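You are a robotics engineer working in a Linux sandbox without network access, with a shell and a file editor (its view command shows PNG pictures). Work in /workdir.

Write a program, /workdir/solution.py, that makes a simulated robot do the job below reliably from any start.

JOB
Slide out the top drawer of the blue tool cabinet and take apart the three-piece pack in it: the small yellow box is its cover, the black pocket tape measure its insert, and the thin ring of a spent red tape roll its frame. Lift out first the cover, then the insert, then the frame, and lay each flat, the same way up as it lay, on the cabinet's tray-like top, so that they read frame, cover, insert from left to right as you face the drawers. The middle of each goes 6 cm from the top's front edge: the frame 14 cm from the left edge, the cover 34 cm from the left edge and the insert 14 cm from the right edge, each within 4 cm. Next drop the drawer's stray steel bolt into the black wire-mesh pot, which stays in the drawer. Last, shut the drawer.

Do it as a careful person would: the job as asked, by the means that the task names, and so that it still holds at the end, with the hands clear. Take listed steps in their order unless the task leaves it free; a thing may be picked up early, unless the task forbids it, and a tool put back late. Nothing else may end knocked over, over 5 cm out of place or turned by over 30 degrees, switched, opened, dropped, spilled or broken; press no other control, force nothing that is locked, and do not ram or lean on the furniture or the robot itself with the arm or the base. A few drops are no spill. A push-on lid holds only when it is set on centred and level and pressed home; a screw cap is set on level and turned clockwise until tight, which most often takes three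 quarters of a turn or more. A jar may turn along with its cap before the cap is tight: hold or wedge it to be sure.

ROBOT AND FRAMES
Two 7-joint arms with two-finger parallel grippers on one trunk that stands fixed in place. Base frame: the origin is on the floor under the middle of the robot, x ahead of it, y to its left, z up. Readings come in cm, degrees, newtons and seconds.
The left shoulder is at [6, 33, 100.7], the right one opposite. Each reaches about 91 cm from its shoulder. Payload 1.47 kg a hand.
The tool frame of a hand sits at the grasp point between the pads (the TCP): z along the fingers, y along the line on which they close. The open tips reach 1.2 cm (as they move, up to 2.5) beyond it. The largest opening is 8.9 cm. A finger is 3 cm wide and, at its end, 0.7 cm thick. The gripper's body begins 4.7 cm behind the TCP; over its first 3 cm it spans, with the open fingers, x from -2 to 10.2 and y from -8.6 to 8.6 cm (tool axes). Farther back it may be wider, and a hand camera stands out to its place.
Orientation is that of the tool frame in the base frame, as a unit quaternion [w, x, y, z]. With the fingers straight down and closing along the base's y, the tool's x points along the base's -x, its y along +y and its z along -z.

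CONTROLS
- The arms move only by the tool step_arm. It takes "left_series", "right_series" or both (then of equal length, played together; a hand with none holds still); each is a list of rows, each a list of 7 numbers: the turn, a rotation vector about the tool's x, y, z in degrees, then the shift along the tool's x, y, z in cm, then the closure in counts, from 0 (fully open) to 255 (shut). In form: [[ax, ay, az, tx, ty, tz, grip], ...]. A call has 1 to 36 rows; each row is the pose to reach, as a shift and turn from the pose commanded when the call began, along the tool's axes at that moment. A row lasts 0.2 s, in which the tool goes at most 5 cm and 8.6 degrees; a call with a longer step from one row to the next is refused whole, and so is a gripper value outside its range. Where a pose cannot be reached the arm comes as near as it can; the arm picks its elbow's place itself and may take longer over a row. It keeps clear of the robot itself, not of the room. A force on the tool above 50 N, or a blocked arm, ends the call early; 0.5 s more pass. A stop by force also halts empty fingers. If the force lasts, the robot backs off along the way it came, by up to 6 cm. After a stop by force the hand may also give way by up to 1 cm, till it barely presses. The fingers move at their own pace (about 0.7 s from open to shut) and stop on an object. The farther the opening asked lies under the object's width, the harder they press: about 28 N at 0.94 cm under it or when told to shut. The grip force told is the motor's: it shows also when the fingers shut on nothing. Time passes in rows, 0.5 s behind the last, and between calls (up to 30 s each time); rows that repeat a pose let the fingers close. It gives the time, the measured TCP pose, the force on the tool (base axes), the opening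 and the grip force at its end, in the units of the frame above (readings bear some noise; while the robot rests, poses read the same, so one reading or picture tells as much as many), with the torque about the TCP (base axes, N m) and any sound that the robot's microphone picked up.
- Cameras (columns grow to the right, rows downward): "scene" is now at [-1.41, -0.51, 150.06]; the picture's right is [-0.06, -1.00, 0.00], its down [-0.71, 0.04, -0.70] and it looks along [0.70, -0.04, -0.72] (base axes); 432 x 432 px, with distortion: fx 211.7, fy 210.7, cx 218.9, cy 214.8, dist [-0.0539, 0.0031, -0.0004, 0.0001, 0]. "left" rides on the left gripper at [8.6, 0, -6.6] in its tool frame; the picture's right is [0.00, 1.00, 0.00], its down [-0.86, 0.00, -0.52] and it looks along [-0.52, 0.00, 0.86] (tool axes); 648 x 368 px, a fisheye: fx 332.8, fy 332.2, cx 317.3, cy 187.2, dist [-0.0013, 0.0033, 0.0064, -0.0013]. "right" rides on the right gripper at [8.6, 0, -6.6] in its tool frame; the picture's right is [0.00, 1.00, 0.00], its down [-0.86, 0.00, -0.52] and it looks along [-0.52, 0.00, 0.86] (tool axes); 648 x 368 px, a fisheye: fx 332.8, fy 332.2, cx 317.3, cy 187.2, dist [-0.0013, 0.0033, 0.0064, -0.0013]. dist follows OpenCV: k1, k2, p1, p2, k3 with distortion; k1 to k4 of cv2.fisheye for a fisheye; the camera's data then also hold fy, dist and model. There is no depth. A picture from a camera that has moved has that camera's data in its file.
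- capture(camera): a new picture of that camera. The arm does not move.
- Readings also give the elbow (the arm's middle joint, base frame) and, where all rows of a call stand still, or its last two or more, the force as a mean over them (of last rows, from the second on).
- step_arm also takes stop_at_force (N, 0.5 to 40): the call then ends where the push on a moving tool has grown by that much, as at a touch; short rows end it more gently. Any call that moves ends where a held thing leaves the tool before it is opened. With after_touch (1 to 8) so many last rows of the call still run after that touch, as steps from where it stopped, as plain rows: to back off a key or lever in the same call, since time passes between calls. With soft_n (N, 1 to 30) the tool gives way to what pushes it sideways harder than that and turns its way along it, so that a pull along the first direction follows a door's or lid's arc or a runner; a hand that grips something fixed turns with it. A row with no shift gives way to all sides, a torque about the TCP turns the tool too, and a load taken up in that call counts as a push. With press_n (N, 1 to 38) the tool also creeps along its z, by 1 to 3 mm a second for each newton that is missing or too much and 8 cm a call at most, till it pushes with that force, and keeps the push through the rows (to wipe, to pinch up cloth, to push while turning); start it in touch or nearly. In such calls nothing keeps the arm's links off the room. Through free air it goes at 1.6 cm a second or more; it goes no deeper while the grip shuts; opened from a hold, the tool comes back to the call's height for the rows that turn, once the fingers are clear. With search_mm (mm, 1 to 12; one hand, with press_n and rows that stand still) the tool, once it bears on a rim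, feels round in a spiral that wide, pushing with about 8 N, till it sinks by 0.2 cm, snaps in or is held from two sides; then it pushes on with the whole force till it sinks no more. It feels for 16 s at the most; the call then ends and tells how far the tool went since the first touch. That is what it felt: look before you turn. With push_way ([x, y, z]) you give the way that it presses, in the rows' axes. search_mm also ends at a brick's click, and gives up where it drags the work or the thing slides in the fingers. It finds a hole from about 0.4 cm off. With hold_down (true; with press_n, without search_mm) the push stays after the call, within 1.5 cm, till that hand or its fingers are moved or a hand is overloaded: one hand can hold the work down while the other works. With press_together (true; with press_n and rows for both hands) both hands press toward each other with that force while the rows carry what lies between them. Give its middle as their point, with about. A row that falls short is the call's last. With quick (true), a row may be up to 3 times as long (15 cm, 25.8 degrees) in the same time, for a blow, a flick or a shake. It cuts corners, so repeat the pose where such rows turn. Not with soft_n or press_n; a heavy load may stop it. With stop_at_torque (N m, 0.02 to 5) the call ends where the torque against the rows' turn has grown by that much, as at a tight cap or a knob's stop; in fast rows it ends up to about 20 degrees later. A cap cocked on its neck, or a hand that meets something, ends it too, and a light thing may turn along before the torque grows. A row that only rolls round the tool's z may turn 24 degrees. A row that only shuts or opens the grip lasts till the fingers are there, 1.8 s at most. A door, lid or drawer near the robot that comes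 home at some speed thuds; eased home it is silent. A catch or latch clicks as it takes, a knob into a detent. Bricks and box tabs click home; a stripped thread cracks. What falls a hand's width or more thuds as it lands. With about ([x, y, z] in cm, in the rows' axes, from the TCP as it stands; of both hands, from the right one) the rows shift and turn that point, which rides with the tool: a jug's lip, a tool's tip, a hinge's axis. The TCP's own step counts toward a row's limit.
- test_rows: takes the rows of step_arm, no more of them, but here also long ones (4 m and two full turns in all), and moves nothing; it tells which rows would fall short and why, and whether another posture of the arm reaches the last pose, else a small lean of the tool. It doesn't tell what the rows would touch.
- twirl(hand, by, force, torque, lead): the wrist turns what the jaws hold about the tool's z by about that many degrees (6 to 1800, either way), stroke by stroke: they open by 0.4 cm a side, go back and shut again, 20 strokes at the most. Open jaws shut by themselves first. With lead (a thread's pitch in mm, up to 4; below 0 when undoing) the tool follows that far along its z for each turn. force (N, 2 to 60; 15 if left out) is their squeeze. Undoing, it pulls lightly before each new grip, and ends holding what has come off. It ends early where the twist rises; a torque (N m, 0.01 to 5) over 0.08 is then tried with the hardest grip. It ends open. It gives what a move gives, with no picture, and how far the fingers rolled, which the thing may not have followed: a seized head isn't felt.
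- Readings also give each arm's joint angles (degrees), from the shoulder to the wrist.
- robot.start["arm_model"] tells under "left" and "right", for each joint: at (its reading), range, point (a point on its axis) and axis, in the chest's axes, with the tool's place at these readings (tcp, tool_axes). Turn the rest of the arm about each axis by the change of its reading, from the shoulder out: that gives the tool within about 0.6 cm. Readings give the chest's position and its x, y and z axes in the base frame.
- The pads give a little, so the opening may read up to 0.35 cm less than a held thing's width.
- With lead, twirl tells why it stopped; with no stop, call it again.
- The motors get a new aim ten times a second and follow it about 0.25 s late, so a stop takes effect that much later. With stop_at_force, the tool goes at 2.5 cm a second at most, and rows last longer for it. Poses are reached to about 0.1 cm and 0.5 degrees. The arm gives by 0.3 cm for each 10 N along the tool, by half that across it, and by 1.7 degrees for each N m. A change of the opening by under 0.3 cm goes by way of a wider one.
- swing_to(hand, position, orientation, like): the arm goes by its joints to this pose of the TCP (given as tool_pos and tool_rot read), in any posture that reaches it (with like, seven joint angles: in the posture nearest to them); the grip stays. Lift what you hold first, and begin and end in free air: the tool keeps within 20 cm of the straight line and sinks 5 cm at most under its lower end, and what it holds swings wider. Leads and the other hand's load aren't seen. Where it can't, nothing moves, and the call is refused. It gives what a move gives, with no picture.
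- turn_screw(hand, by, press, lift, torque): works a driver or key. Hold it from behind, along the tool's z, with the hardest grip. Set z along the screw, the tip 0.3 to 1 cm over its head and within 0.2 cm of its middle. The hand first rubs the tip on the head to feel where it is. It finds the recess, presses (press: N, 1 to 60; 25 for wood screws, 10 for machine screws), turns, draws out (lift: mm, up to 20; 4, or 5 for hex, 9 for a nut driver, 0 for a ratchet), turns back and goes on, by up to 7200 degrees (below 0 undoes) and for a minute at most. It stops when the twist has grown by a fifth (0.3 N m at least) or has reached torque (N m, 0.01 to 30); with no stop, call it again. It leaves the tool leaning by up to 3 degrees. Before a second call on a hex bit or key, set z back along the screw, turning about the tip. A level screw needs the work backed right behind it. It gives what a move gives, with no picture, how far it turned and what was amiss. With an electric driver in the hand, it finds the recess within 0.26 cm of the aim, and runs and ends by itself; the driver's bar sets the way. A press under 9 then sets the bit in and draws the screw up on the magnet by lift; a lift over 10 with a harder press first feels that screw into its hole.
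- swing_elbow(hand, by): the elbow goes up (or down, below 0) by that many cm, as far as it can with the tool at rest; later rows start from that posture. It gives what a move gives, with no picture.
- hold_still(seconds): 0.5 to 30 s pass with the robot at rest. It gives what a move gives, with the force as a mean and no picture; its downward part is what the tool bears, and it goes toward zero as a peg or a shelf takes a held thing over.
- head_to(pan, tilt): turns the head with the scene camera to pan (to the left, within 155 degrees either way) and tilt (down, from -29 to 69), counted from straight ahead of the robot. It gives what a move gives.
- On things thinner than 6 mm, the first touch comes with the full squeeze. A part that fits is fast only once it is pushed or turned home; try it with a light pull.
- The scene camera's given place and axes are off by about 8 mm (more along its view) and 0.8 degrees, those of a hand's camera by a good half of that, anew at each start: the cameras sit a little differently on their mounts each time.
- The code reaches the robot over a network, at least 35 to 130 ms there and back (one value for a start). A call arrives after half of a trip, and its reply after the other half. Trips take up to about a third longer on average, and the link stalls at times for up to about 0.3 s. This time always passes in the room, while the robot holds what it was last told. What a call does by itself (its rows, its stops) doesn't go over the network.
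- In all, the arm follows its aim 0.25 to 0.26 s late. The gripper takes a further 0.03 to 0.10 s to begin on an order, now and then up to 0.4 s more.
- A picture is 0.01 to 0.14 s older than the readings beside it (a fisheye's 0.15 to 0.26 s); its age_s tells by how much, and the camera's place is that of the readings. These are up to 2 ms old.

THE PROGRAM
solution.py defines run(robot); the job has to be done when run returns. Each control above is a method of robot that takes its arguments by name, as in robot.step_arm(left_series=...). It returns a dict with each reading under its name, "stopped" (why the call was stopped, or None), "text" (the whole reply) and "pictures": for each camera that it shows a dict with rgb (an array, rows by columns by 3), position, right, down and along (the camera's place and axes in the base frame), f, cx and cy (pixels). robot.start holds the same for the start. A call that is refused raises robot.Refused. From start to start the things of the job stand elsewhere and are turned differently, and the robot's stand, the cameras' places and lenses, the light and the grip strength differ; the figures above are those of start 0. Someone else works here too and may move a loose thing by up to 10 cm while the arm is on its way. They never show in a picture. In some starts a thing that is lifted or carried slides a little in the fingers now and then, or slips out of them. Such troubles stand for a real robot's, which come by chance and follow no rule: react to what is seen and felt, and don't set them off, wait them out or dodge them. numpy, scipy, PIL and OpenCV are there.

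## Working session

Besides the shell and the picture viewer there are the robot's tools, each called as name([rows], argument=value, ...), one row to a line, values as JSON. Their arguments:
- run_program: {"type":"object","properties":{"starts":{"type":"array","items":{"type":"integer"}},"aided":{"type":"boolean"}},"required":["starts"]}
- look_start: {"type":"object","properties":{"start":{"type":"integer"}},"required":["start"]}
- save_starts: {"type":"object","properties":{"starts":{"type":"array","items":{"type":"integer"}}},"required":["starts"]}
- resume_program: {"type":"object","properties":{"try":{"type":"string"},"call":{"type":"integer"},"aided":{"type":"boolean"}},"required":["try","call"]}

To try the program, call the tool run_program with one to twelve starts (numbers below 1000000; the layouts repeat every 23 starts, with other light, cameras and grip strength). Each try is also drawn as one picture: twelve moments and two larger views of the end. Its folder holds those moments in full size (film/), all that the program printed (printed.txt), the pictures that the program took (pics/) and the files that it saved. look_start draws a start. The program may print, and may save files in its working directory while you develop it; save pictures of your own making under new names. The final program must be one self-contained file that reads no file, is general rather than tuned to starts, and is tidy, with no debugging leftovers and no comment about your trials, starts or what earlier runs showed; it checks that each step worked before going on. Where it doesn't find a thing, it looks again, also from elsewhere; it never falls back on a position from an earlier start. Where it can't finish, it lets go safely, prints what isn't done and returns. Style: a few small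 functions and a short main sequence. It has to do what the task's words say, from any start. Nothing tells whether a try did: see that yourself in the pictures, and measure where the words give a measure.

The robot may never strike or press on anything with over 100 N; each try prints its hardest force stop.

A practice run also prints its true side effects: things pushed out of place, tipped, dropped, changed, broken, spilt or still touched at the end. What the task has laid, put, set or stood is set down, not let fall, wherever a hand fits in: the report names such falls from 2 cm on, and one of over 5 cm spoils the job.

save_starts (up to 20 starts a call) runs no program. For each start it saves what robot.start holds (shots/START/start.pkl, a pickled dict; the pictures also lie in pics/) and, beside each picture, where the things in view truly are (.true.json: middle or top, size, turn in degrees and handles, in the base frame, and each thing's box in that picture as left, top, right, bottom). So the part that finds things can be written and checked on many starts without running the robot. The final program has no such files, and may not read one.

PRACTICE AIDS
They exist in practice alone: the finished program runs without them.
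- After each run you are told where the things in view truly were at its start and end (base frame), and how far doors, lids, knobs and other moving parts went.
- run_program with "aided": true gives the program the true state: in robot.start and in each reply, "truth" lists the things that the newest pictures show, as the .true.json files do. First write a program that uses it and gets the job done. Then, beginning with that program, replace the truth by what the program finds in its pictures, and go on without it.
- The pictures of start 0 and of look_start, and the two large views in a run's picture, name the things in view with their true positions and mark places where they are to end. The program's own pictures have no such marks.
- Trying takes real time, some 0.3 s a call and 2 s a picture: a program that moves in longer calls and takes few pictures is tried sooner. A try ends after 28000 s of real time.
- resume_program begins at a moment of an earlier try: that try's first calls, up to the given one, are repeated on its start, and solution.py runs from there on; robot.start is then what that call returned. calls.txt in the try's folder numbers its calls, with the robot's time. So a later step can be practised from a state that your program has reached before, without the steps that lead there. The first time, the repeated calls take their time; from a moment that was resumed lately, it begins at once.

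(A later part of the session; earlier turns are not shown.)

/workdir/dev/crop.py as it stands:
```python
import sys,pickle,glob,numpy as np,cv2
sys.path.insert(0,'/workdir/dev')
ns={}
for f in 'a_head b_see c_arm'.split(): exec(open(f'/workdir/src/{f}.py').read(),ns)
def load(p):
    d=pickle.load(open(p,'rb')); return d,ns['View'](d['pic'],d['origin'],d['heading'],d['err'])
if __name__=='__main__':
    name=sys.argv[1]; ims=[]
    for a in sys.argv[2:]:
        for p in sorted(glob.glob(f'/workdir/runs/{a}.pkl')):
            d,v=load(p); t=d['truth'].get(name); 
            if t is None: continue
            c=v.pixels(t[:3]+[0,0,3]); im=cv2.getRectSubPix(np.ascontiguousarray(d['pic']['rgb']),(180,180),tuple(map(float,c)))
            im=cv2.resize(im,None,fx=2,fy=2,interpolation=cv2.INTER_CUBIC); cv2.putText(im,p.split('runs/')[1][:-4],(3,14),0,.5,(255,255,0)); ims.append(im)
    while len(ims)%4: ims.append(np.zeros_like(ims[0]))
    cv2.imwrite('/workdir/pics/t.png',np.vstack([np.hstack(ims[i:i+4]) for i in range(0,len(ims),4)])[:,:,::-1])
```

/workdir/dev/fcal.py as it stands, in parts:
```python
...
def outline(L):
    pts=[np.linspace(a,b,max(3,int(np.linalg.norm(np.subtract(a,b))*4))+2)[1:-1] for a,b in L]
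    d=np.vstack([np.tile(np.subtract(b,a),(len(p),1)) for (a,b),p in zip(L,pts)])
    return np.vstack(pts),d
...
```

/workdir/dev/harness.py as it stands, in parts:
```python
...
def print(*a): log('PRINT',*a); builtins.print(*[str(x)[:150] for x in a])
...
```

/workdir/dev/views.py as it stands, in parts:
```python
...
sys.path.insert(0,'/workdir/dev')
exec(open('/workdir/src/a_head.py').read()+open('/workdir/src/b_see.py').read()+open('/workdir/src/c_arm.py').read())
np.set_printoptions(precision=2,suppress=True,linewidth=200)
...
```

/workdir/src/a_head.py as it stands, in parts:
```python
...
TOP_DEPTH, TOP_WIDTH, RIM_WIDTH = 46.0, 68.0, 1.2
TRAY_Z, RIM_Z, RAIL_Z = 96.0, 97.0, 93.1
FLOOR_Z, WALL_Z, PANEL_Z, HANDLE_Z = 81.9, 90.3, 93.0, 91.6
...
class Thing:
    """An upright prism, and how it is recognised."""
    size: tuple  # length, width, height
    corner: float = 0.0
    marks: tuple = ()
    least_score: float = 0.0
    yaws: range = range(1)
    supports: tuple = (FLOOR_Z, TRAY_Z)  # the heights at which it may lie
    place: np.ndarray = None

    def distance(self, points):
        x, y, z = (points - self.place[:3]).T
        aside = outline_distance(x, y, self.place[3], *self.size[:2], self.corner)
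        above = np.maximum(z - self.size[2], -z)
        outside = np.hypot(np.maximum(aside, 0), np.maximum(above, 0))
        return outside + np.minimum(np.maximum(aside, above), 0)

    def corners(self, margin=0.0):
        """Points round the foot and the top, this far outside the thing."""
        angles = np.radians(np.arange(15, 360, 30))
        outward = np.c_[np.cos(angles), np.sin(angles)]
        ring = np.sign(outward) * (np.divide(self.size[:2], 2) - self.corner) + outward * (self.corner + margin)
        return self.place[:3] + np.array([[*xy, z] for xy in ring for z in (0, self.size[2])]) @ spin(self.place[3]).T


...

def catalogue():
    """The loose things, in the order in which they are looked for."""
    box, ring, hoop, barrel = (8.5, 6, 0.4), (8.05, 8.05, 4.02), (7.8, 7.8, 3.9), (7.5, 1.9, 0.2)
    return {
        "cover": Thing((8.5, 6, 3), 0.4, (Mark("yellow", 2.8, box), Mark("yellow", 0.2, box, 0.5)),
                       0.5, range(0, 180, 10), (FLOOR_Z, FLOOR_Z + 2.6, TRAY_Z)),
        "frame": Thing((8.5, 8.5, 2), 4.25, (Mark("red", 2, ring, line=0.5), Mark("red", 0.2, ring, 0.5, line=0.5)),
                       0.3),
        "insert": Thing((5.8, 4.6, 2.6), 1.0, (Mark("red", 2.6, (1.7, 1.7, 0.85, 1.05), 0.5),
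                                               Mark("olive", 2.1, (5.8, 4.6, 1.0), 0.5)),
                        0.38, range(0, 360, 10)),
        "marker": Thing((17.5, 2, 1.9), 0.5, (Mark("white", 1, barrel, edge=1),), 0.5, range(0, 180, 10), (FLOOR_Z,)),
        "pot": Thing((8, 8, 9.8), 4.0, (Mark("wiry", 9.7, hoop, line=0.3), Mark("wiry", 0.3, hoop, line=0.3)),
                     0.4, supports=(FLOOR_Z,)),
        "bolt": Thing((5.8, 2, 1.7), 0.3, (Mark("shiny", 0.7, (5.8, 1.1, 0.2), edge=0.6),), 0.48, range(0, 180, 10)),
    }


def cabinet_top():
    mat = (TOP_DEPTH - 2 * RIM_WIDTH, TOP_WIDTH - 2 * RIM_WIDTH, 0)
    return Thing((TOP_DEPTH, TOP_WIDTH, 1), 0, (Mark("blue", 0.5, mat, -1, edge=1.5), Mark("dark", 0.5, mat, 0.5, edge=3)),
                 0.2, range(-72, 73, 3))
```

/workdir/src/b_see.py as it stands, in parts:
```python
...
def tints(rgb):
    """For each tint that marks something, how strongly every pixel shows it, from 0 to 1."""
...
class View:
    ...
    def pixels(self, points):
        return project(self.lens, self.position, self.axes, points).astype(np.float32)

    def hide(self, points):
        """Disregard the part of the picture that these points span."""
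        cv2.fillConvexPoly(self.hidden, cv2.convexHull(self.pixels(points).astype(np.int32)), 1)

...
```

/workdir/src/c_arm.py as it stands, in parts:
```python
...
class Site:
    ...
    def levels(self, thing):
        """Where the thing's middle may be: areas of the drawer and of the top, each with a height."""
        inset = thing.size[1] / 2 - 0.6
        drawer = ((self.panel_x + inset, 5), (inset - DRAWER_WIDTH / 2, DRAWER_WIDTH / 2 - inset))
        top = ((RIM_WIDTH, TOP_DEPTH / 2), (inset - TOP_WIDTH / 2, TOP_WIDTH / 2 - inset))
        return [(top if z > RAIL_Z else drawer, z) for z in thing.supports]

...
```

View /workdir/pics/t.png

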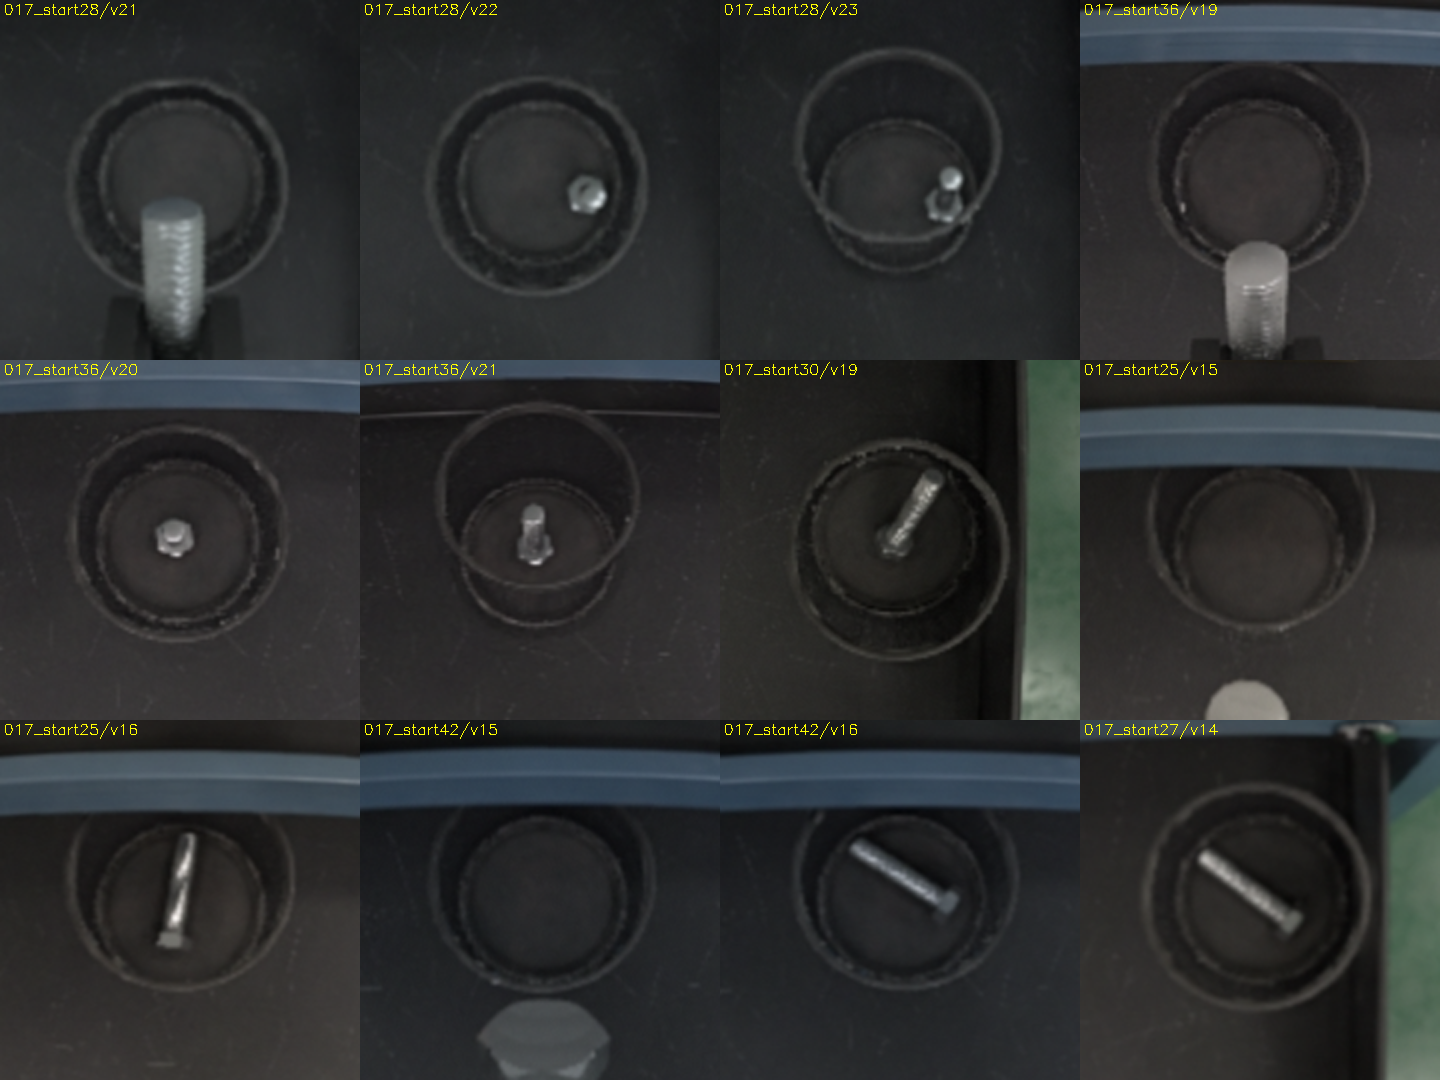

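```bash
cd /workdir; for s in 24 25 27 28 30 36 38 42; do awk -v s=$s '/VIEW/{v=$3} /see bolt \[/{print s, "v"v, $0}' runs/017_start$s/log.txt | awk '{print}' | sed 's/  */ /g' | awk '!($0 ~ / 96\. /)' | tail -n 7; done | cut -c1-110 | awk 'NR%1==0' | head -60
```

```text
24 v5 see bolt [-29.29 -14.85 81.9 112.8 ] 0.54 err [ 0.23 0.04 0. -0.5 ]
24 v11 see bolt [-29.24 -14.85 81.9 114.2 ] 0.51 err [0.28 0.04 0. 0.9 ]
24 v12 see bolt [-29.49 -15.3 81.9 114.2 ] 0.7 err [ 0.03 -0.41 0. 0.9 ]
24 v13 see bolt [-21.79 -14.3 81.9 0. ] 0.75 err [ -9.27 0.6 -20.3 1.7 ]
25 v5 see bolt [-13.44 -23.5 81.9 24.2 ] 0.77 err [ 0.06 -0.06 0. 3.78]
25 v8 see bolt [-13.34 -23.5 81.9 24.2 ] 0.76 err [ 0.16 -0.06 0. 3.78]
25 v11 see bolt [-13.39 -23.5 81.9 24.2 ] 0.77 err [ 0.11 -0.06 0. 3.78]
25 v12 see bolt [-14.49 -23.95 81.9 25.8 ] 0.69 err [-0.99 -0.51 0. 5.38]
25 v13 see bolt [ -0.79 -14.9 81.9 18.6 ] 0.83 err [ 0.12 -0.03 0.7 2.18]
25 v14 see bolt [ -0.69 -15.65 81.9 10. ] 0.56 err [ 0.22 -0.78 0.7 -6.42]
25 v15 see bolt [-18.69 0.5 81.9 0. ] 0.59 err [-10.93 0.3 -19.5 9.58]
27 v2 see bolt [ -4.07 -15.15 81.9 84.2 ] 0.75 err [-0.11 -0.54 0. 2.64]
27 v5 see bolt [ -3.97 -14.8 81.9 84.2 ] 0.77 err [-0.01 -0.19 0. 2.64]
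27 v8 see bolt [ -4.07 -15.1 81.9 84.2 ] 0.75 err [-0.11 -0.49 0. 2.64]
27 v11 see bolt [ -3.97 -14.85 81.9 82.8 ] 0.77 err [-0.01 -0.24 0. 1.24]
27 v12 see bolt [ -3.72 -14.6 81.9 90. ] 0.7 err [0.24 0.01 0. 8.44]
28 v11 see bolt [ -4.78 -3.7 81.9 158.6 ] 0.85 err [-0.1 -0.01 0. 0.88]
28 v14 see bolt [ -4.78 -3.7 81.9 158.6 ] 0.84 err [-0.1 -0.01 0. 0.88]
28 v17 see bolt [ -4.68 -3.75 81.9 158.6 ] 0.85 err [ 0. -0.06 0. 0.88]
28 v18 see bolt [ -3.43 -4.3 81.9 158.6 ] 0.76 err [ 1.25 -0.61 0. 0.88]
28 v19 see bolt [-10.93 -2.1 81.9 160. ] 0.85 err [-0.18 0.14 0.9 -3.72]
28 v20 see bolt [-10.13 -2.45 81.9 160. ] 0.79 err [ 0.62 -0.21 0.9 -3.72]
28 v21 see bolt [-22.43 -18.75 81.9 2.8 ] 0.48 err [-11.38 0.39 -19.9 -1.92]
30 v13 see bolt [-32.33 -22.35 81.9 111.4 ] 0.86 err [0.22 0.06 0. 2.54]
30 v14 see bolt [-32.63 -22.35 81.9 111.4 ] 0.86 err [-0.08 0.06 0. 2.54]
30 v16 see bolt [-31.33 -22.75 81.9 161.4 ] 0.52 err [0.43 0.17 0. 4.54]
30 v17 see bolt [-32.73 -22.35 81.9 160. ] 0.79 err [-0.97 0.57 0. 3.14]
36 v17 see bolt [-32.19 -18.05 81.9 10. ] 0.82 err [0.05 0.17 0. 2.14]
36 v18 see bolt [-33.44 -18.3 81.9 8.6 ] 0.76 err [-1.2 -0.08 0. 0.74]
36 v19 see bolt [-17.59 -9.45 81.9 -4.2 ] 0.58 err [ -9.07 0.12 -19.1 -3.06]
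38 v11 see bolt [-32.89 -11.85 81.9 114.2 ] 0.83 err [-0.17 0.19 0. 0.06]
38 v12 see bolt [-32.94 -12. 81.9 114.2 ] 0.85 err [-0.22 0.04 0. 0.06]
38 v15 see bolt [-34.34 -19.4 81.9 88.6 ] 0.79 err [ 0.16 0.04 0.5 -3.54]
38 v18 see bolt [-34.39 -19.5 81.9 87.2 ] 0.8 err [ 0.11 -0.06 0.5 -4.94]
38 v21 see bolt [-34.39 -19.55 81.9 87.2 ] 0.83 err [ 0.11 -0.11 0.5 -4.94]
38 v24 see bolt [-34.39 -19.45 81.9 88.6 ] 0.81 err [ 0.11 -0.01 0.5 -3.54]
38 v27 see bolt [-34.34 -19.5 81.9 87.2 ] 0.83 err [ 0.16 -0.06 0.5 -4.94]
42 v2 see bolt [-11.59 2.6 81.9 34.4 ] 0.84 err [ 0.4 -0.05 0. 1.12]
42 v5 see bolt [-11.59 2.6 81.9 34.2 ] 0.82 err [ 0.4 -0.05 0. 0.92]
42 v7 see bolt [-11.59 2.6 81.9 34.2 ] 0.85 err [ 0.4 -0.05 0. 0.92]
42 v10 see bolt [-11.54 2.6 81.9 34.2 ] 0.86 err [ 0.45 -0.05 0. 0.92]
42 v13 see bolt [-11.59 2.6 81.9 34.2 ] 0.86 err [ 0.4 -0.05 0. 0.92]
42 v14 see bolt [-12.14 2.35 81.9 34.2 ] 0.7 err [-0.15 -0.3 0. 0.92]
42 v15 see bolt [-19.29 -8.25 81.9 0. ] 0.65 err [-10.32 -0.02 -20.1 0.72]
```

```bash
cd /workdir; cat > dev/crop2.py <<'E'
from crop import *
ims=[]
for a in sys.argv[1:]:
  for p in sorted(glob.glob(f'/workdir/runs/{a}.pkl')):
    d,v=load(p); t=d['truth'].get('bolt')
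    xs=t[0]+np.arange(-6,6,.05); ys=t[1]+np.arange(-6,6,.05)
    px=v.pixels(np.stack(np.meshgrid(xs,ys,[82.6],indexing='ij'),-1)[:,:,0])
    im=cv2.remap(np.ascontiguousarray(d['pic']['rgb']),px,None,cv2.INTER_LINEAR)
    sh=cv2.remap((v.tints['shiny']*255).astype(np.uint8),px,None,cv2.INTER_LINEAR)
    o=np.hstack([im,np.dstack([sh]*3)]).copy()
    u=ns['spin'](t[3])[:2,0]*2.9
    for s in (1,-1):
        for off in (0,240): cv2.circle(o,(int(120+s*u[1]*20)+off,int(120+s*u[0]*20)),2,(255,0,0),-1)
    cv2.putText(o,p.split('runs/')[1][4:-4],(3,14),0,.5,(255,255,0)); ims.append(o)
while len(ims)%3: ims.append(np.zeros_like(ims[0]))
cv2.imwrite('/workdir/pics/t.png',np.vstack([np.hstack(ims[i:i+3]) for i in range(0,len(ims),3)])[:,:,::-1])
E
cd dev; python crop2.py '017_start24/v1[12]' '017_start25/v1[124]' '017_start27/v12' '017_start28/v1[78]' '017_start30/v1[67]' '017_start36/v1[78]'
```

```text
(no output)
```

View /workdir/pics/t.png

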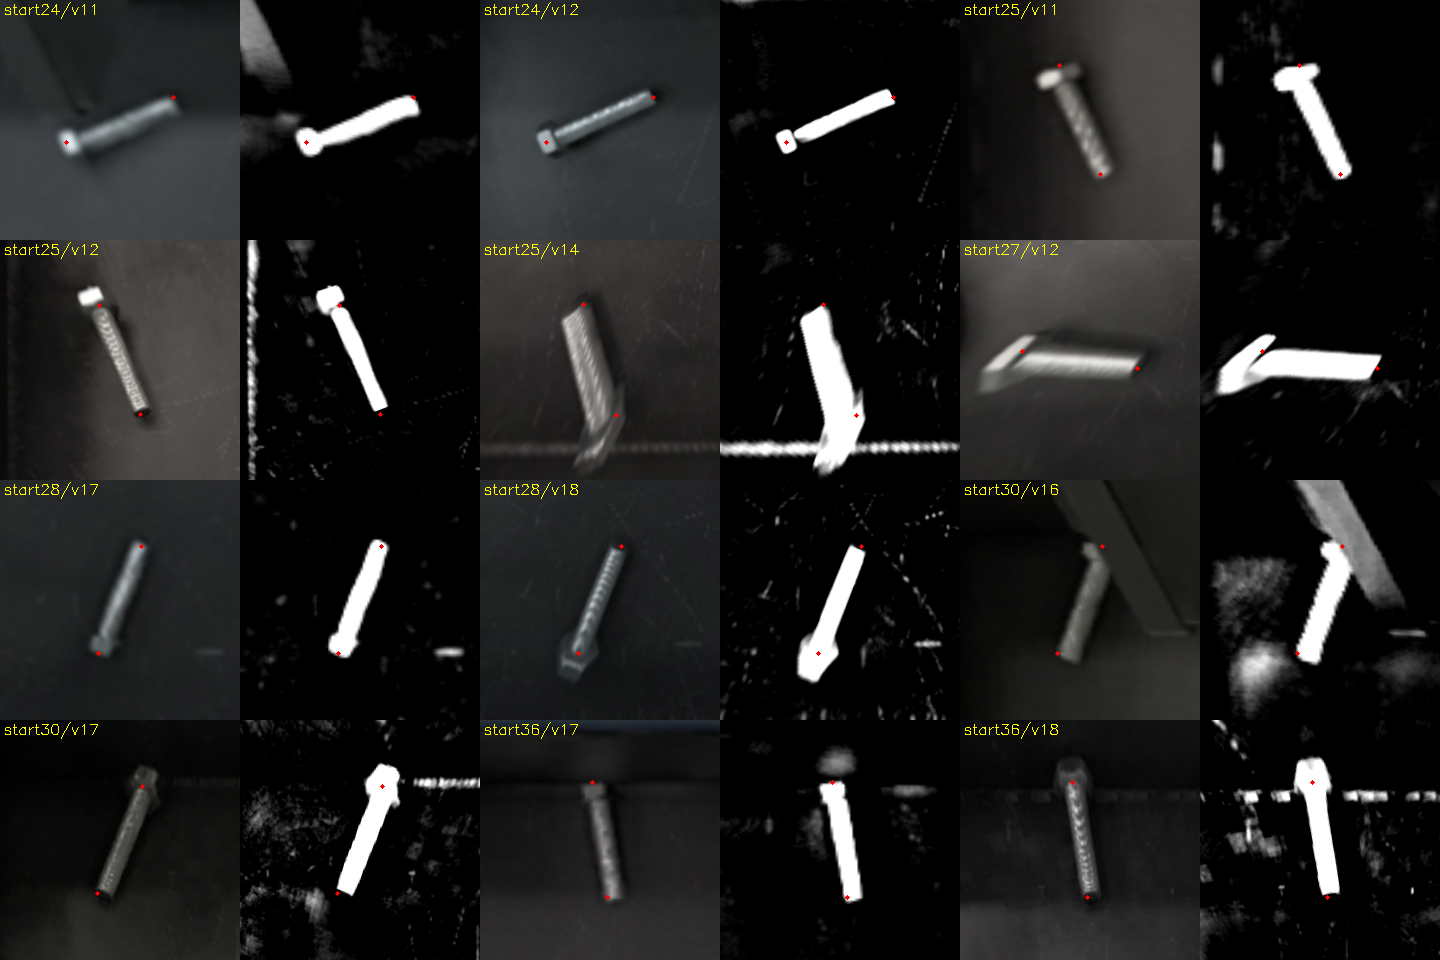

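```bash
cd /workdir/dev; cat > t_bolt.py <<'E'
from crop import *
from itertools import product
from multiprocessing import Pool
cv2.setNumThreads(1)
Mark,Thing,locate,wrap,spin=[ns[k] for k in 'Mark Thing locate wrap spin'.split()]
cases=[]
for p in sorted(glob.glob('/workdir/runs/01[67]_*/v*.pkl')):
    d=pickle.load(open(p,'rb')); t=d['truth'].get('bolt'); pot=d['truth'].get('pot')
    if t is None or t[2]>82.5 or (pot is not None and np.hypot(*(t[:2]-pot[:2]))<4): continue
    d,v=load(p)
    px=v.pixels(t[:3]+np.array([[-2.9,0,.6],[2.9,0,.6]])@spin(t[3]).T)
    if (px<8).any() or (px>[640,360]).any(): continue
    for part in ns['hand_parts'](d['gap'])[:8]: v.hide(ns['carried'](np.array(list(product(*np.add(part,[-.15,.15])))),d['pose']))
    if any(v.hidden[int(b),int(a)] for a,b in px): continue
    key=(p.split('/')[-2],tuple(np.round(d['pose']/2)),tuple(np.round(t[:2])))
    if key in [c[3] for c in cases]: continue
    cases.append((p,v,t,key,d))
print(len(cases))
def ev(marks):
    th=Thing((5.8,2,1.7),.3,marks,.2,range(0,360,10)); out=[]
    for p,v,t,_,d in cases:
        f=locate(v,th,[([(t[0]-2,t[0]+2),(t[1]-2,t[1]+2)],81.9)])
        if f is None: out.append([9,9,0,0,0,0]); continue
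        e=(f[:3]-t[:3])@spin(t[3]); out.append([e[0],e[1],wrap(f[3]-t[3],180),abs(wrap(f[3]-t[3]))>90,v.score,d['pose'][2]<100])
    return np.array(out)
if __name__=='__main__':
    sets=[(Mark('shiny',.7,(5.8,1.1,.2),edge=.6),)]
    for hs,hh,w,ls in product((.7,.9),(1.0,1.4),(.2,.35),(5.1,4.6)):
        sets.append((Mark('shiny',hs,(ls,1.1,.2,ls/2-2.9),1-w,edge=.6),Mark('shiny',hh,(1.0,1.7,.4,2.55),w,edge=.6)))
    with Pool(8) as P: R=P.map(ev,sets)
    for s,o in zip(sets,R):
        c=o[:,5]>0
        print([(m.height,m.outline[0],m.weight) for m in s],'along mean/max',o[:,0].mean().round(2),np.abs(o[:,0]).max().round(2),'close',np.abs(o[c,0]).mean().round(2),'across',np.abs(o[:,1]).max().round(2),'yaw',np.abs(o[:,2]).max().round(1),'flip',o[:,3].sum(),o[c,3].sum(),'score',o[:,4].min().round(2),np.median(o[:,4]).round(2))
E
nproc; time python t_bolt.py
```

```text
2
48Traceback (most recent call last):
  File "/workdir/dev/t_bolt.py", line 30, in <module>
    with Pool(8) as P: R=P.map(ev,sets)
                         ~~~~~^^^^^^^^^
    return self._map_async(func, iterable, mapstar, chunksize).get()
           ~~~~~~~~~~~~~~~~~~~~~~~~~~~~~~~~~~~~~~~~~~~~~~~~~~~~~~~^^
    raise self._value
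    put(task)
    ~~~^^^^^^
    self._send_bytes(_ForkingPickler.dumps(obj))
                     ~~~~~~~~~~~~~~~~~~~~~^^^^^
    cls(buf, protocol).dump(obj)
    ~~~~~~~~~~~~~~~~~~~~~~~^^^^^
_pickle.PicklingError: Can't pickle <class 'Mark'>: attribute lookup Mark on builtins failed

real	0m7.947s
user	0m5.669s
sys	0m2.187s
```

```bash
cd /workdir/dev; sed -i 's/    with Pool(8) as P: R=P.map(ev,sets)/    R=[ev(s) for s in sets]/' t_bolt.py; time python t_bolt.py
```

```text
48
[(0.7, 5.8, 1.0)] along mean/max -0.06 2.56 close 0.37 across 1.25 yaw 38.1 flip 16.0 9.0 score 0.33 0.74
[(0.7, 5.1, 0.8), (1.0, 1.0, 0.2)] along mean/max 0.13 2.37 close 0.19 across 0.76 yaw 38.1 flip 42.0 24.0 score 0.28 0.68
[(0.7, 4.6, 0.8), (1.0, 1.0, 0.2)] along mean/max 0.11 2.37 close 0.26 across 0.75 yaw 38.1 flip 45.0 25.0 score 0.32 0.68
[(0.7, 5.1, 0.65), (1.0, 1.0, 0.35)] along mean/max 0.12 3.16 close 0.27 across 0.6 yaw 33.9 flip 45.0 26.0 score 0.23 0.65
[(0.7, 4.6, 0.65), (1.0, 1.0, 0.35)] along mean/max 0.13 2.37 close 0.28 across 0.71 yaw 38.1 flip 46.0 26.0 score 0.26 0.65
[(0.7, 5.1, 0.8), (1.4, 1.0, 0.2)] along mean/max 0.15 2.77 close 0.14 across 0.8 yaw 38.1 flip 44.0 26.0 score 0.29 0.68
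[(0.7, 4.6, 0.8), (1.4, 1.0, 0.2)] along mean/max 0.13 2.37 close 0.15 across 0.76 yaw 38.1 flip 45.0 26.0 score 0.32 0.69
[(0.7, 5.1, 0.65), (1.4, 1.0, 0.35)] along mean/max 0.18 2.95 close 0.16 across 1.39 yaw 89.1 flip 46.0 26.0 score 0.25 0.65
[(0.7, 4.6, 0.65), (1.4, 1.0, 0.35)] along mean/max 0.15 2.37 close 0.18 across 0.76 yaw 38.1 flip 45.0 25.0 score 0.26 0.65
[(0.9, 5.1, 0.8), (1.0, 1.0, 0.2)] along mean/max 0.11 1.97 close 0.15 across 0.96 yaw 38.1 flip 42.0 24.0 score 0.28 0.66
[(0.9, 4.6, 0.8), (1.0, 1.0, 0.2)] along mean/max 0.18 1.97 close 0.24 across 0.9 yaw 38.1 flip 43.0 22.0 score 0.31 0.66
[(0.9, 5.1, 0.65), (1.0, 1.0, 0.35)] along mean/max 0.18 2.51 close 0.23 across 1.46 yaw 36.7 flip 44.0 25.0 score 0.26 0.63
[(0.9, 4.6, 0.65), (1.0, 1.0, 0.35)] along mean/max 0.17 1.97 close 0.22 across 0.9 yaw 38.1 flip 46.0 25.0 score 0.25 0.64
[(0.9, 5.1, 0.8), (1.4, 1.0, 0.2)] along mean/max 0.16 2.69 close 0.12 across 1.0 yaw 38.1 flip 45.0 26.0 score 0.28 0.68
[(0.9, 4.6, 0.8), (1.4, 1.0, 0.2)] along mean/max 0.16 1.97 close 0.13 across 0.96 yaw 38.1 flip 46.0 26.0 score 0.32 0.69
[(0.9, 5.1, 0.65), (1.4, 1.0, 0.35)] along mean/max 0.16 2.87 close 0.18 across 0.52 yaw 42.3 flip 45.0 25.0 score 0.24 0.65
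[(0.9, 4.6, 0.65), (1.4, 1.0, 0.35)] along mean/max 0.17 1.97 close 0.19 across 0.96 yaw 38.1 flip 45.0 25.0 score 0.26 0.65
real	1m33.170s
user	1m32.324s
sys	0m1.048s
```

```bash
cd /workdir/dev; cat > t_bolt2.py <<'E'
from t_bolt import *
np.set_printoptions(precision=2,suppress=True,linewidth=200)
o=ev((Mark('shiny',.8,(5.1,1.1,.2,-.35),.8,edge=.6),Mark('shiny',1.4,(1.0,1.7,.4,2.55),.25,edge=.6)))
for c,r in zip(cases,o):
    if abs(r[0])>.35 or abs(r[1])>.35 or abs(r[2])>5 or r[3]==0 or r[4]<.58: print(c[0][14:],r,c[2][:2],c[4]['pose'].round(0))
E
python t_bolt2.py
```

```text
48
016_start0/v02.pkl [-0.28  0.15 -6.14  0.    0.64  0.  ] [-22.9  -21.68] [-23.   0. 112.  -0.  28.   0.]
017_start24/v05.pkl [ 0.04 -0.29 -0.5   1.    0.51  0.  ] [-29.52 -14.89] [-24.  -0. 112.   0.  28.   0.]
017_start25/v10.pkl [-0.28  0.1  16.78  0.    0.54  0.  ] [-13.5  -23.44] [  6.  24. 108.  15.   0.  -0.]
017_start25/v12.pkl [-0.22 -0.02  5.18  1.    0.68  1.  ] [-13.5  -23.44] [-13. -21.  93.  24. -10.  -8.]
017_start25/v14.pkl [-0.03  0.43  3.58  1.    0.52  1.  ] [ -0.91 -14.87] [ -7. -13.  91. 154. -40.   0.]
017_start27/v12.pkl [-0.19 -0.08  5.64  1.    0.67  1.  ] [ -3.95 -14.61] [ -8. -10.  91. 128. -40.   0.]
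017_start28/v19.pkl [ 0.39 -0.09 -5.12  1.    0.76  0.  ] [-10.76  -2.24] [-15.  -0. 112.  -0.  28.   0.]
017_start30/v06.pkl [0.   0.16 5.54 1.   0.52 1.  ] [-32.55 -22.41] [-24.   0.  94.  -0.  15.  -0.]
017_start30/v09.pkl [ 0.17 -0.11  3.94  1.    0.48  1.  ] [-32.55 -22.41] [-24.   4.  93.   0.  15.  -0.]
017_start35/v06.pkl [ 0.56 -0.03 -0.82  1.    0.79  1.  ] [-21.58 -23.42] [-23.   0.  93.  -1.   5.  -0.]
017_start35/v07.pkl [ 0.58 -0.35  1.98  1.    0.71  0.  ] [-21.58 -23.42] [  6. -20. 109.   0.   5.   0.]
017_start38/v02.pkl [ 0.02  0.05 -2.74  0.    0.72  0.  ] [-32.73 -12.04] [-23.  -0. 112.   0.  28.  -0.]
017_start40/v07.pkl [0.46 0.47 0.02 1.   0.65 0.  ] [-22.29 -26.08] [  6. -20. 109.   0.  15.  -0.]
017_start42/v09.pkl [ 1.91  0.9  38.12  1.    0.29  0.  ] [-11.99   2.65] [  6. -20. 109.   0.  -0.  -0.]
017_start42/v12.pkl [2.8  0.26 1.12 1.   0.39 0.  ] [-11.99   2.65] [  6.  16. 108. -15.  -0.   0.]
```

```bash
cd /workdir; for s in 016_start0 017_start24 017_start25 017_start27 017_start30 017_start36 017_start42; do echo == $s; tac runs/$s/log.txt | awk '/VIEW/{exit} {print}' | tac | grep "see " | sed 's/  */ /g' | cut -c1-90; done; tail -8 runs/017_start27/log.txt | cut -c1-200; for s in 29 44; do head -12 runs/017_start$s/log.txt | tail -5| cut -c1-200; done
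```

```text
== 016_start0
 see marker [-21.21 19.7 81.9 0. ] 0.9 err [ 2.29 0.08 0. -0.14]
 see pot [ -7.96 -23.15 81.9 0. ] 0.65 err [ 0.13 -0.11 0. 0. ]
 see bolt None 0.33 err 
== 017_start24
 see cover [ 7.8 -0.05 96. 0. ] 0.63 err [ 0.7 0.04 0. -0.3 ]
 see frame None 0.27 err 
 see insert [ 6.5 -20. 96. 185.8] 0.42 err [ 0.8 -0.1 0. 5.5]
 see pot [ -9.19 -15.05 81.9 0. ] 0.64 err [ 0.43 -0.07 0. 0. ]
 see bolt [ 5.15 22.8 96. 51.4 ] 0.52 err [15.37 37.59 14.6 60.1 ]
== 017_start25
 see cover [ 6.9 0.05 96. 0. ] 0.71 err [-0.14 0.1 0. -0.42]
 see frame [ 6.9 20.25 96. 0. ] 0.35 err [-0.25 -0. 0. 0. ]
 see insert [ 6.3 -19.85 96. 185.6 ] 0.38 err [0.46 0.09 0. 5.18]
 see pot [-1.69 0.15 81.9 0. ] 0.73 err [-0.03 -0.09 0. 0. ]
 see bolt [ 3.75 19.75 96. 91.4 ] 0.53 err [ 4.71 19.62 14.4 -75.02]
== 017_start27
 see cover [ 7.55 -0.15 96. 0. ] 0.62 err [ 0.35 -0.15 0. -0.56]
 see frame None 0.29 err 
 see insert None 0.36 err 
 see pot [ -5.07 -25.6 81.9 0. ] 0.58 err [ 0.18 -0.18 0. 0. ]
 see bolt [ 8.45 16.35 96. 12.8 ] 0.51 err [ 13.4 41.27 14.2 -43.76]
== 017_start30
 see cover [ 7.8 0.15 96. 164.2 ] 0.61 err [ 0.2 0.06 0. -0.66]
 see frame [ 7.6 20.55 96. 0. ] 0.34 err [0.25 0.36 0. 0. ]
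 see insert [ 6.4 -19.65 96. 190. ] 0.41 err [ 0.55 0.36 0. 10.14]
 see pot [-13.03 -25.5 81.9 0. ] 0.57 err [0.33 0.06 0. 0. ]
 see bolt [ 4.05 20.75 96. 80. ] 0.52 err [ 16.31 47.21 13.9 -64.86]
== 017_start36
 see cover [ 7.8 0.15 96. 165.8 ] 0.6 err [0.2 0.06 0. 0.94]
 see frame None 0.28 err 
 see insert [ 6.35 -19.7 96. 185.8 ] 0.4 err [0.5 0.31 0. 5.94]
 see pot [-3.94 -9.25 81.9 0. ] 0.77 err [0.18 0.13 0. 0. ]
 see bolt [ 3.95 20.6 96. 82.8 ] 0.53 err [ 8.07 29.78 13.9 89.94]
== 017_start42
 see cover [ 7.4 -0.1 96. -1.4] 0.62 err [ 0.36 -0.08 0. -0.68]
 see frame [ 7.3 19.6 96. 0. ] 0.3 err [ 0.07 -0.32 0. 0. ]
 see insert [ 6.35 -20.1 96. 187.2 ] 0.41 err [ 0.55 -0.06 0. 6.92]
 see marker None 0.31 err 
 see pot [-1.89 -8.75 81.9 0. ] 0.53 err [ 0.5 -0.2 0. 0. ]
 see bolt [ 4.95 22.35 96. 50. ] 0.52 err [ 6.35 30.9 14.6 -10.28]
126 t289.1 move right [-26.4  -2.7  93.2   0.1  12.3   0.1] err [-0.22 -0.05 -0.02  0.36 -0.45 -0.28] F [-3.7, -0.2, 1.3] gap 0.02 J [ 40   4   8 120 -13  48  56] 20 
127 t297.9 move right [-7.7 -2.6 93.2  0.  25.   0. ] err [-0.01 -0.04  0.01  0.12 -0.04 -0.14] F [-3.6, -0.8, -1.5] gap 0.02 J [ 35  25   1  97 -24  40  53] 20 
127 t297.9 move right [-7.7 -2.6 93.2  0.  25.   0. ] err [-0.01 -0.04  0.01  0.12 -0.04 -0.14] F [-3.6, -0.8, -1.5] gap 0.02 J [ 35  25   1  97 -24  40  53] 20 
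  SOUND heard click
128 t300.8 move right [-4.2 -2.6 93.2  0.  25.   0. ] err [-1.77 -0.05  0.35 -0.07  0.18 -0.33] F [-1.7, -0.7, 0.9] gap 0.02 J [ 34  27   1  93 -24  41  51] 10 stopped in row 11 (right hand): TOUCH
129 t302.8 move right [-9.  -2.6 93.6 -0.1 25.2 -0.3] err [0.03 0.17 0.01 0.1  0.58 0.1 ] F [0.4, -0.6, -0.1] gap 0.02 J [ 36  23   1 100 -26  40  55]  
130 t304.9 move right [ -8.9  -2.5 103.5   0.   25.8  -0.2] err [ 0.03 -0.31 -0.24  0.    0.    0.  ] F [0.2, 0.2, -0.2] gap 0.02 J [ 35  18   3  91 -21  53  49]  
PRINT The job is done.
7 t15.9 swing right [-13.3   5.  104.6  90.    0.  -90. ] err [-0.02 -0.01  0.03 -0.03  0.06  0.06] F [-0.2, 0.4, 0.3] gap 8.88 J [  35   17   15  115 -122   63   48]  
8 t19.2 move right [ -9.3   5.   91.6  90.    0.  -90. ] err [ 0.13  0.06 -0.02 -0.03  0.06  0.06] F [0.4, 0.6, -0.5] gap 5.81 J [  35   37   12  108 -132   70   59]  
9 t23.2 move right [ -3.3   5.   91.6  90.    0.  -90. ] err [-0.06 -0.07  0.03 -0.09  0.23  0.  ] F [-0.6, -0.6, 0.0] gap 5.81 J [  32   43   10   97 -134   64   57] 8 
10 t25.0 grip right 0.0 err  F [-0.4, -0.3, -0.4] gap 2.34 J [  33   43   10   97 -135   65   57]  
11 t30.4 move right [-23.4   4.9  91.6  90.    0.1 -90.4] err [ 0.21 -0.04  0.02 -0.17 -0.06 -0.17] F [4.2, 2.3, -0.6] gap 2.34 J [  44   26   18  128 -120   84   63]  
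7 t16.0 swing right [-13.3   5.4 104.6  90.    0.  -90. ] err [ 0.    0.07  0.   -0.05 -0.06  0.17] F [-0.2, 0.0, -0.7] gap 8.87 J [  34   18   15  114 -122   63   48]  
8 t19.2 move right [ -9.3   5.4  91.6  90.    0.  -90. ] err [-0.05 -0.07 -0.06 -0.22 -0.11 -0.23] F [0.2, -0.2, 0.7] gap 5.82 J [  35   37   12  107 -132   70   59]  
9 t23.4 move right [ -3.3   5.4  91.6  90.    0.  -90. ] err [ 0.03 -0.    0.06  0.29 -0.06 -0.17] F [-0.2, 0.3, -0.1] gap 5.82 J [  32   44   10   95 -135   63   57] 8 
10 t25.2 grip right 0.0 err  F [-0.5, 1.0, 0.5] gap 2.33 J [  32   44   10   95 -136   64   57]  
11 t30.6 move right [-23.2   5.4  91.6  90.5  -0.  -90.6] err [ 0.15 -0.03 -0.01 -0.46  0.   -0.23] F [3.5, 1.4, -2.3] gap 2.33 J [  43   27   18  127 -121   83   63]  
```

```bash
cd /workdir; cp -r src src_017; python - <<'E'
import re
def sub(f,a,b):
    s=open('src/'+f).read(); assert s.count(a)==1,(f,a,s.count(a)); open('src/'+f,'w').write(s.replace(a,b))
# ---- head
s=open('src/a_head.py').read()
i=s.index('def catalogue():')
s=s[:i]+'''def catalogue():
    """The loose things, in the order in which they are looked for."""
    box, ring, hoop = (8.5, 6, 0.4), (8.05, 8.05, 4.02), (7.8, 7.8, 3.9)
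    cover = Mark("yellow", 2.8, box), Mark("yellow", 0.2, box, 0.5)
    insert = Mark("red", 2.6, (1.7, 1.7, 0.85, 1.05), 0.5), Mark("olive", 2.1, (5.8, 4.6, 1.0), 0.5)
    frame = Mark("red", 2, ring, line=0.5), Mark("red", 0.2, ring, 0.5, line=0.5)
    marker = Mark("white", 1, (7.5, 1.9, 0.2), edge=1),
    pot = Mark("wiry", 9.7, hoop, line=0.3), Mark("wiry", 0.3, hoop, line=0.3)
    bolt = Mark("shiny", 0.8, (5.1, 1.1, 0.2, -0.35), 0.8, 0.6), Mark("shiny", 1.4, (1, 1.7, 0.4, 2.55), 0.25, 0.6)
    return {
        "cover": Thing((8.5, 6, 3), 0.4, cover, 0.5, range(0, 180, 10), (FLOOR_Z, FLOOR_Z + 2.6, TRAY_Z)),
        "insert": Thing((5.8, 4.6, 2.6), 1.0, insert, 0.38, range(0, 360, 10), (FLOOR_Z, TRAY_Z)),
        "frame": Thing((8.5, 8.5, 2), 4.25, frame, 0.3, supports=(FLOOR_Z, TRAY_Z)),
        "marker": Thing((17.5, 2, 1.9), 0.5, marker, 0.5, range(0, 180, 10)),
        "pot": Thing((8, 8, 9.8), 4.0, pot, 0.4),
        "bolt": Thing((5.8, 2, 1.7), 0.3, bolt, 0.47, range(0, 360, 10)),
    }


def cabinet_top():
    """The dark mat within the blue rim."""
    mat = (TOP_DEPTH - 2 * RIM_WIDTH, TOP_WIDTH - 2 * RIM_WIDTH, 0)
    marks = Mark("blue", 0.5, mat, -1, edge=1.5), Mark("dark", 0.5, mat, 0.5, edge=3)
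    return Thing((TOP_DEPTH, TOP_WIDTH, 1), 0, marks, 0.2, range(-72, 73, 3))


def glint():
    """Any part of the bolt, whether it lies, leans or stands."""
    return Thing((1.2, 1.2, 1), 0.6, (Mark("shiny", 1, (1.2, 1.2, 0.6), edge=1.2),), 0.42)


'''
s=s.replace("supports: tuple = (FLOOR_Z, TRAY_Z)  #","supports: tuple = (FLOOR_Z,)  #")
open('src/a_head.py','w').write(s)
E
cd dev; cat > t_gl.py <<'E'
from crop import *
from itertools import product
from dataclasses import replace
cv2.setNumThreads(1)
locate,wrap=ns['locate'],ns['wrap']
A,B,F,BF,BT,PF=[],[],[],[],[],[]
for p in sorted(glob.glob('/workdir/runs/01[67]_*/v*.pkl')):
    d,v=load(p); tr=d['truth']
    if d['D']<20: continue
    for part in ns['hand_parts'](d['gap'])[:8]: v.hide(ns['carried'](np.array(list(product(*np.add(part,[-.15,.15])))),d['pose']))
    pot,b=tr.get('pot'),tr.get('bolt')
    if pot is not None and b is not None and d['pose'][2]>103 and d['pose'][2]<113:
        inside=np.hypot(*(pot[:2]-b[:2]))<3.5 and b[2]<84
        if b[2]<84:
            locate(v,replace(ns['glint'](),least_score=0.01),[([(m-2.6,m+2.6) for m in pot[:2]],81.9)])
            (A if inside else B).append((round(float(v.score),2),p[18:-4]))
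    if d['pose'][2]<103 or d['gap']<2: continue
    site=ns['Site'].__new__(ns['Site']); site.pulled_out=d['D']; things=ns['catalogue']()
    for n,t in things.items():
        pl=locate(v,t,site.levels(t)); k=tr.get(n)
        ok=pl is not None and k is not None and np.hypot(*(pl[:2]-k[:2]))<(3.5 if n=='marker' else 1.5)
        if pl is not None and not ok: print('FALSE',p[18:-4],n,pl.round(1),round(float(v.score),2),None if k is None else k.round(1))
        if n=='frame' and k is not None and 'insert' in tr and abs(tr['insert'][2]-k[2])<1 and k[2]<90: F.append(round(float(v.score),2))
        if n=='bolt': (BT if ok else BF).append(round(float(v.score),2))
        t.place=pl if pl is not None else d['known'][n] if n not in('bolt','pot') else None
        if t.place is not None: v.hide(t.corners(.4))
print('in',sorted(A)); print('empty',sorted(B)[-8:]); print('frame w insert',sorted(F)); print('bolt true',sorted(BT)[:12]); print('bolt none',sorted(BF)[-12:])
E
time python t_gl.py
```

```text
FALSE start0/v07 marker [-21.6  19.8  81.9  -1.4] 0.74 None
FALSE start0/v14 marker [-21.4  19.8  81.9  -1.4] 0.77 None
FALSE start24/v10 marker [-20.5  19.7  81.9   0. ] 0.61 [ -24.2   19.8   81.9 -179.7    0. ]
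FALSE start24/v10 bolt [-10.6  29.5  81.9  88.6] 0.58 [-29.5 -14.9  81.9 113.3   0. ]
FALSE start25/v04 bolt [-21.1  -1.9  81.9  48.6] 0.48 None
FALSE start25/v07 marker [-21.7  20.4  81.9  -2.8] 0.65 None
FALSE start27/v07 marker [-20.2  19.6  81.9 170. ] 0.66 None
FALSE start27/v14 marker [-21.4  19.5  81.9 174.2] 0.76 None
FALSE start28/v04 bolt [-16.2  -3.9  81.9   7.2] 0.5 None
FALSE start28/v13 marker [-15.5  20.   81.9 174.2] 0.71 None
FALSE start28/v16 bolt [-22.6 -29.8  81.9  60. ] 0.51 None
FALSE start28/v22 marker [-13.6  19.8  81.9   0. ] 0.67 None
FALSE start30/v04 bolt [-16.9 -29.2  81.9 331.4] 0.51 None
FALSE start30/v07 marker [-21.8  19.9  81.9  -1.4] 0.76 None
FALSE start30/v07 bolt [-23.7  23.3  81.9 178.6] 0.53 [-32.6 -22.4  81.9 -71.1   0. ]
FALSE start30/v10 marker [-19.3  19.8  81.9  -1.4] 0.61 [-23.5  19.9  81.9 179.9   0. ]
FALSE start30/v19 marker [-21.5  20.   81.9  -1.4] 0.74 None
FALSE start35/v07 marker [-21.5  20.   81.9  -2.8] 0.73 None
FALSE start36/v07 bolt [-21.6  23.1  81.9 352.8] 0.52 [-32.2 -18.2  81.9   7.9   0. ]
FALSE start36/v14 cover [ 7.   1.9 96.  72.8] 0.53 [7.600e+00 1.000e-01 9.600e+01 1.649e+02 0.000e+00]
FALSE start36/v14 marker [-19.4  19.8  81.9  -1.4] 0.68 [-23.4  19.8  81.9 179.9   0. ]
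FALSE start38/v07 marker [-19.5  19.7  81.9 172.8] 0.54 None
FALSE start38/v10 marker [-19.7  19.6  81.9   0. ] 0.63 [ -23.4   19.8   81.9 -179.9    0. ]
FALSE start38/v10 bolt [-20.9 -26.   81.9 298.6] 0.48 [-32.7 -12.   81.9 114.1   0. ]
FALSE start42/v04 bolt [-21.9  -4.   81.9 354.2] 0.56 None
FALSE start42/v09 marker [-18.3  19.3  81.9  -1.4] 0.69 None
in [(0.49, 'start28/v24'), (0.49, 'start28/v27'), (0.51, 'start28/v25'), (0.53, 'start28/v26'), (0.55, 'start28/v28'), (0.63, 'start25/v17'), (0.68, 'start42/v17'), (0.7, 'start36/v22'), (0.71, 'start27/v15'), (0.73, 'start0/v15'), (0.73, 'start30/v20'), (0.74, 'start30/v19'), (0.76, 'start24/v15'), (0.76, 'start36/v21'), (0.77, 'start0/v14'), (0.78, 'start25/v16'), (0.78, 'start27/v14'), (0.78, 'start42/v16'), (0.8, 'start24/v14'), (0.8, 'start28/v22'), (0.8, 'start28/v23'), (0.81, 'start36/v20')]
empty [(0.54, 'start24/v10'), (0.57, 'start30/v02'), (0.57, 'start30/v08'), (0.59, 'start0/v05'), (0.59, 'start27/v05'), (0.59, 'start30/v05'), (0.6, 'start27/v11'), (0.6, 'start30/v15')]
frame w insert [0.0, 0.0, 0.0, 0.0, 0.0, 0.0, 0.18, 0.24, 0.25, 0.29, 0.29, 0.31, 0.32, 0.35, 0.37, 0.38, 0.42, 0.54, 0.6, 0.64, 0.66, 0.68, 0.69, 0.7, 0.7]
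bolt true [0.49, 0.51, 0.54, 0.64, 0.64, 0.65, 0.67, 0.68, 0.69, 0.7, 0.7, 0.7]
bolt none [0.44, 0.47, 0.47, 0.48, 0.48, 0.5, 0.51, 0.51, 0.52, 0.53, 0.56, 0.58]
real	2m20.065s
user	2m19.242s
sys	0m0.615s
```

```bash
cd /workdir/dev; python crop.py pot 017_start24/v10 '017_start30/v0[258]' 017_start30/v15 016_start0/v05 '017_start27/v05' 017_start27/v11; cp ../pics/t.png ../pics/t1.png; cat > t_gl2.py <<'E'
from crop import *
from itertools import product
from dataclasses import replace
locate,wrap=ns['locate'],ns['wrap']
for p in sorted(glob.glob('/workdir/runs/01[67]_*/v*.pkl')):
    d=pickle.load(open(p,'rb')); tr=d['truth']; pot,b=tr.get('pot'),tr.get('bolt')
    if pot is None or abs(d['pose'][2]-105.5)>.5: continue
    d,v=load(p)
    for part in ns['hand_parts'](d['gap'])[:8]: v.hide(ns['carried'](np.array(list(product(*np.add(part,[-.15,.15])))),d['pose']))
    pl=locate(v,replace(ns['glint'](),least_score=0.01),[([(m-2.4,m+2.4) for m in pot[:2]],81.9)])
    print(p[18:-4],'held' if b is not None and b[2]>90 else 'in',round(float(v.score),2),(pl[:2]-pot[:2]).round(1))
E
python t_gl2.py
```

```text
start0/v13 held 0.56 [-2.   0.8]
start0/v14 in 0.77 [-2.   0.4]
start24/v13 held 0.53 [-1.8 -0.5]
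start24/v14 in 0.8 [-2.7  0.6]
start25/v15 held 0.1 [-0.7 -2.4]
start25/v16 in 0.78 [-1.5  0.3]
start27/v13 held 0.15 [-1.4  1.3]
start27/v14 in 0.78 [-1.  -1.3]
start28/v21 held 0.53 [-2.3  1.4]
start28/v22 in 0.8 [-0.9 -2.6]
start28/v23 in 0.8 [ 0.7 -2.6]
start30/v18 held 0.54 [-1.2 -0.9]
start30/v19 in 0.74 [-0.3  0.1]
start36/v19 held 0.07 [ 0.9 -2.3]
start36/v20 in 0.81 [0.4 0.2]
start36/v21 in 0.76 [2.  0.3]
start42/v15 held 0.06 [-0.3  0.8]
start42/v16 in 0.78 [ 0.1 -2.2]
```

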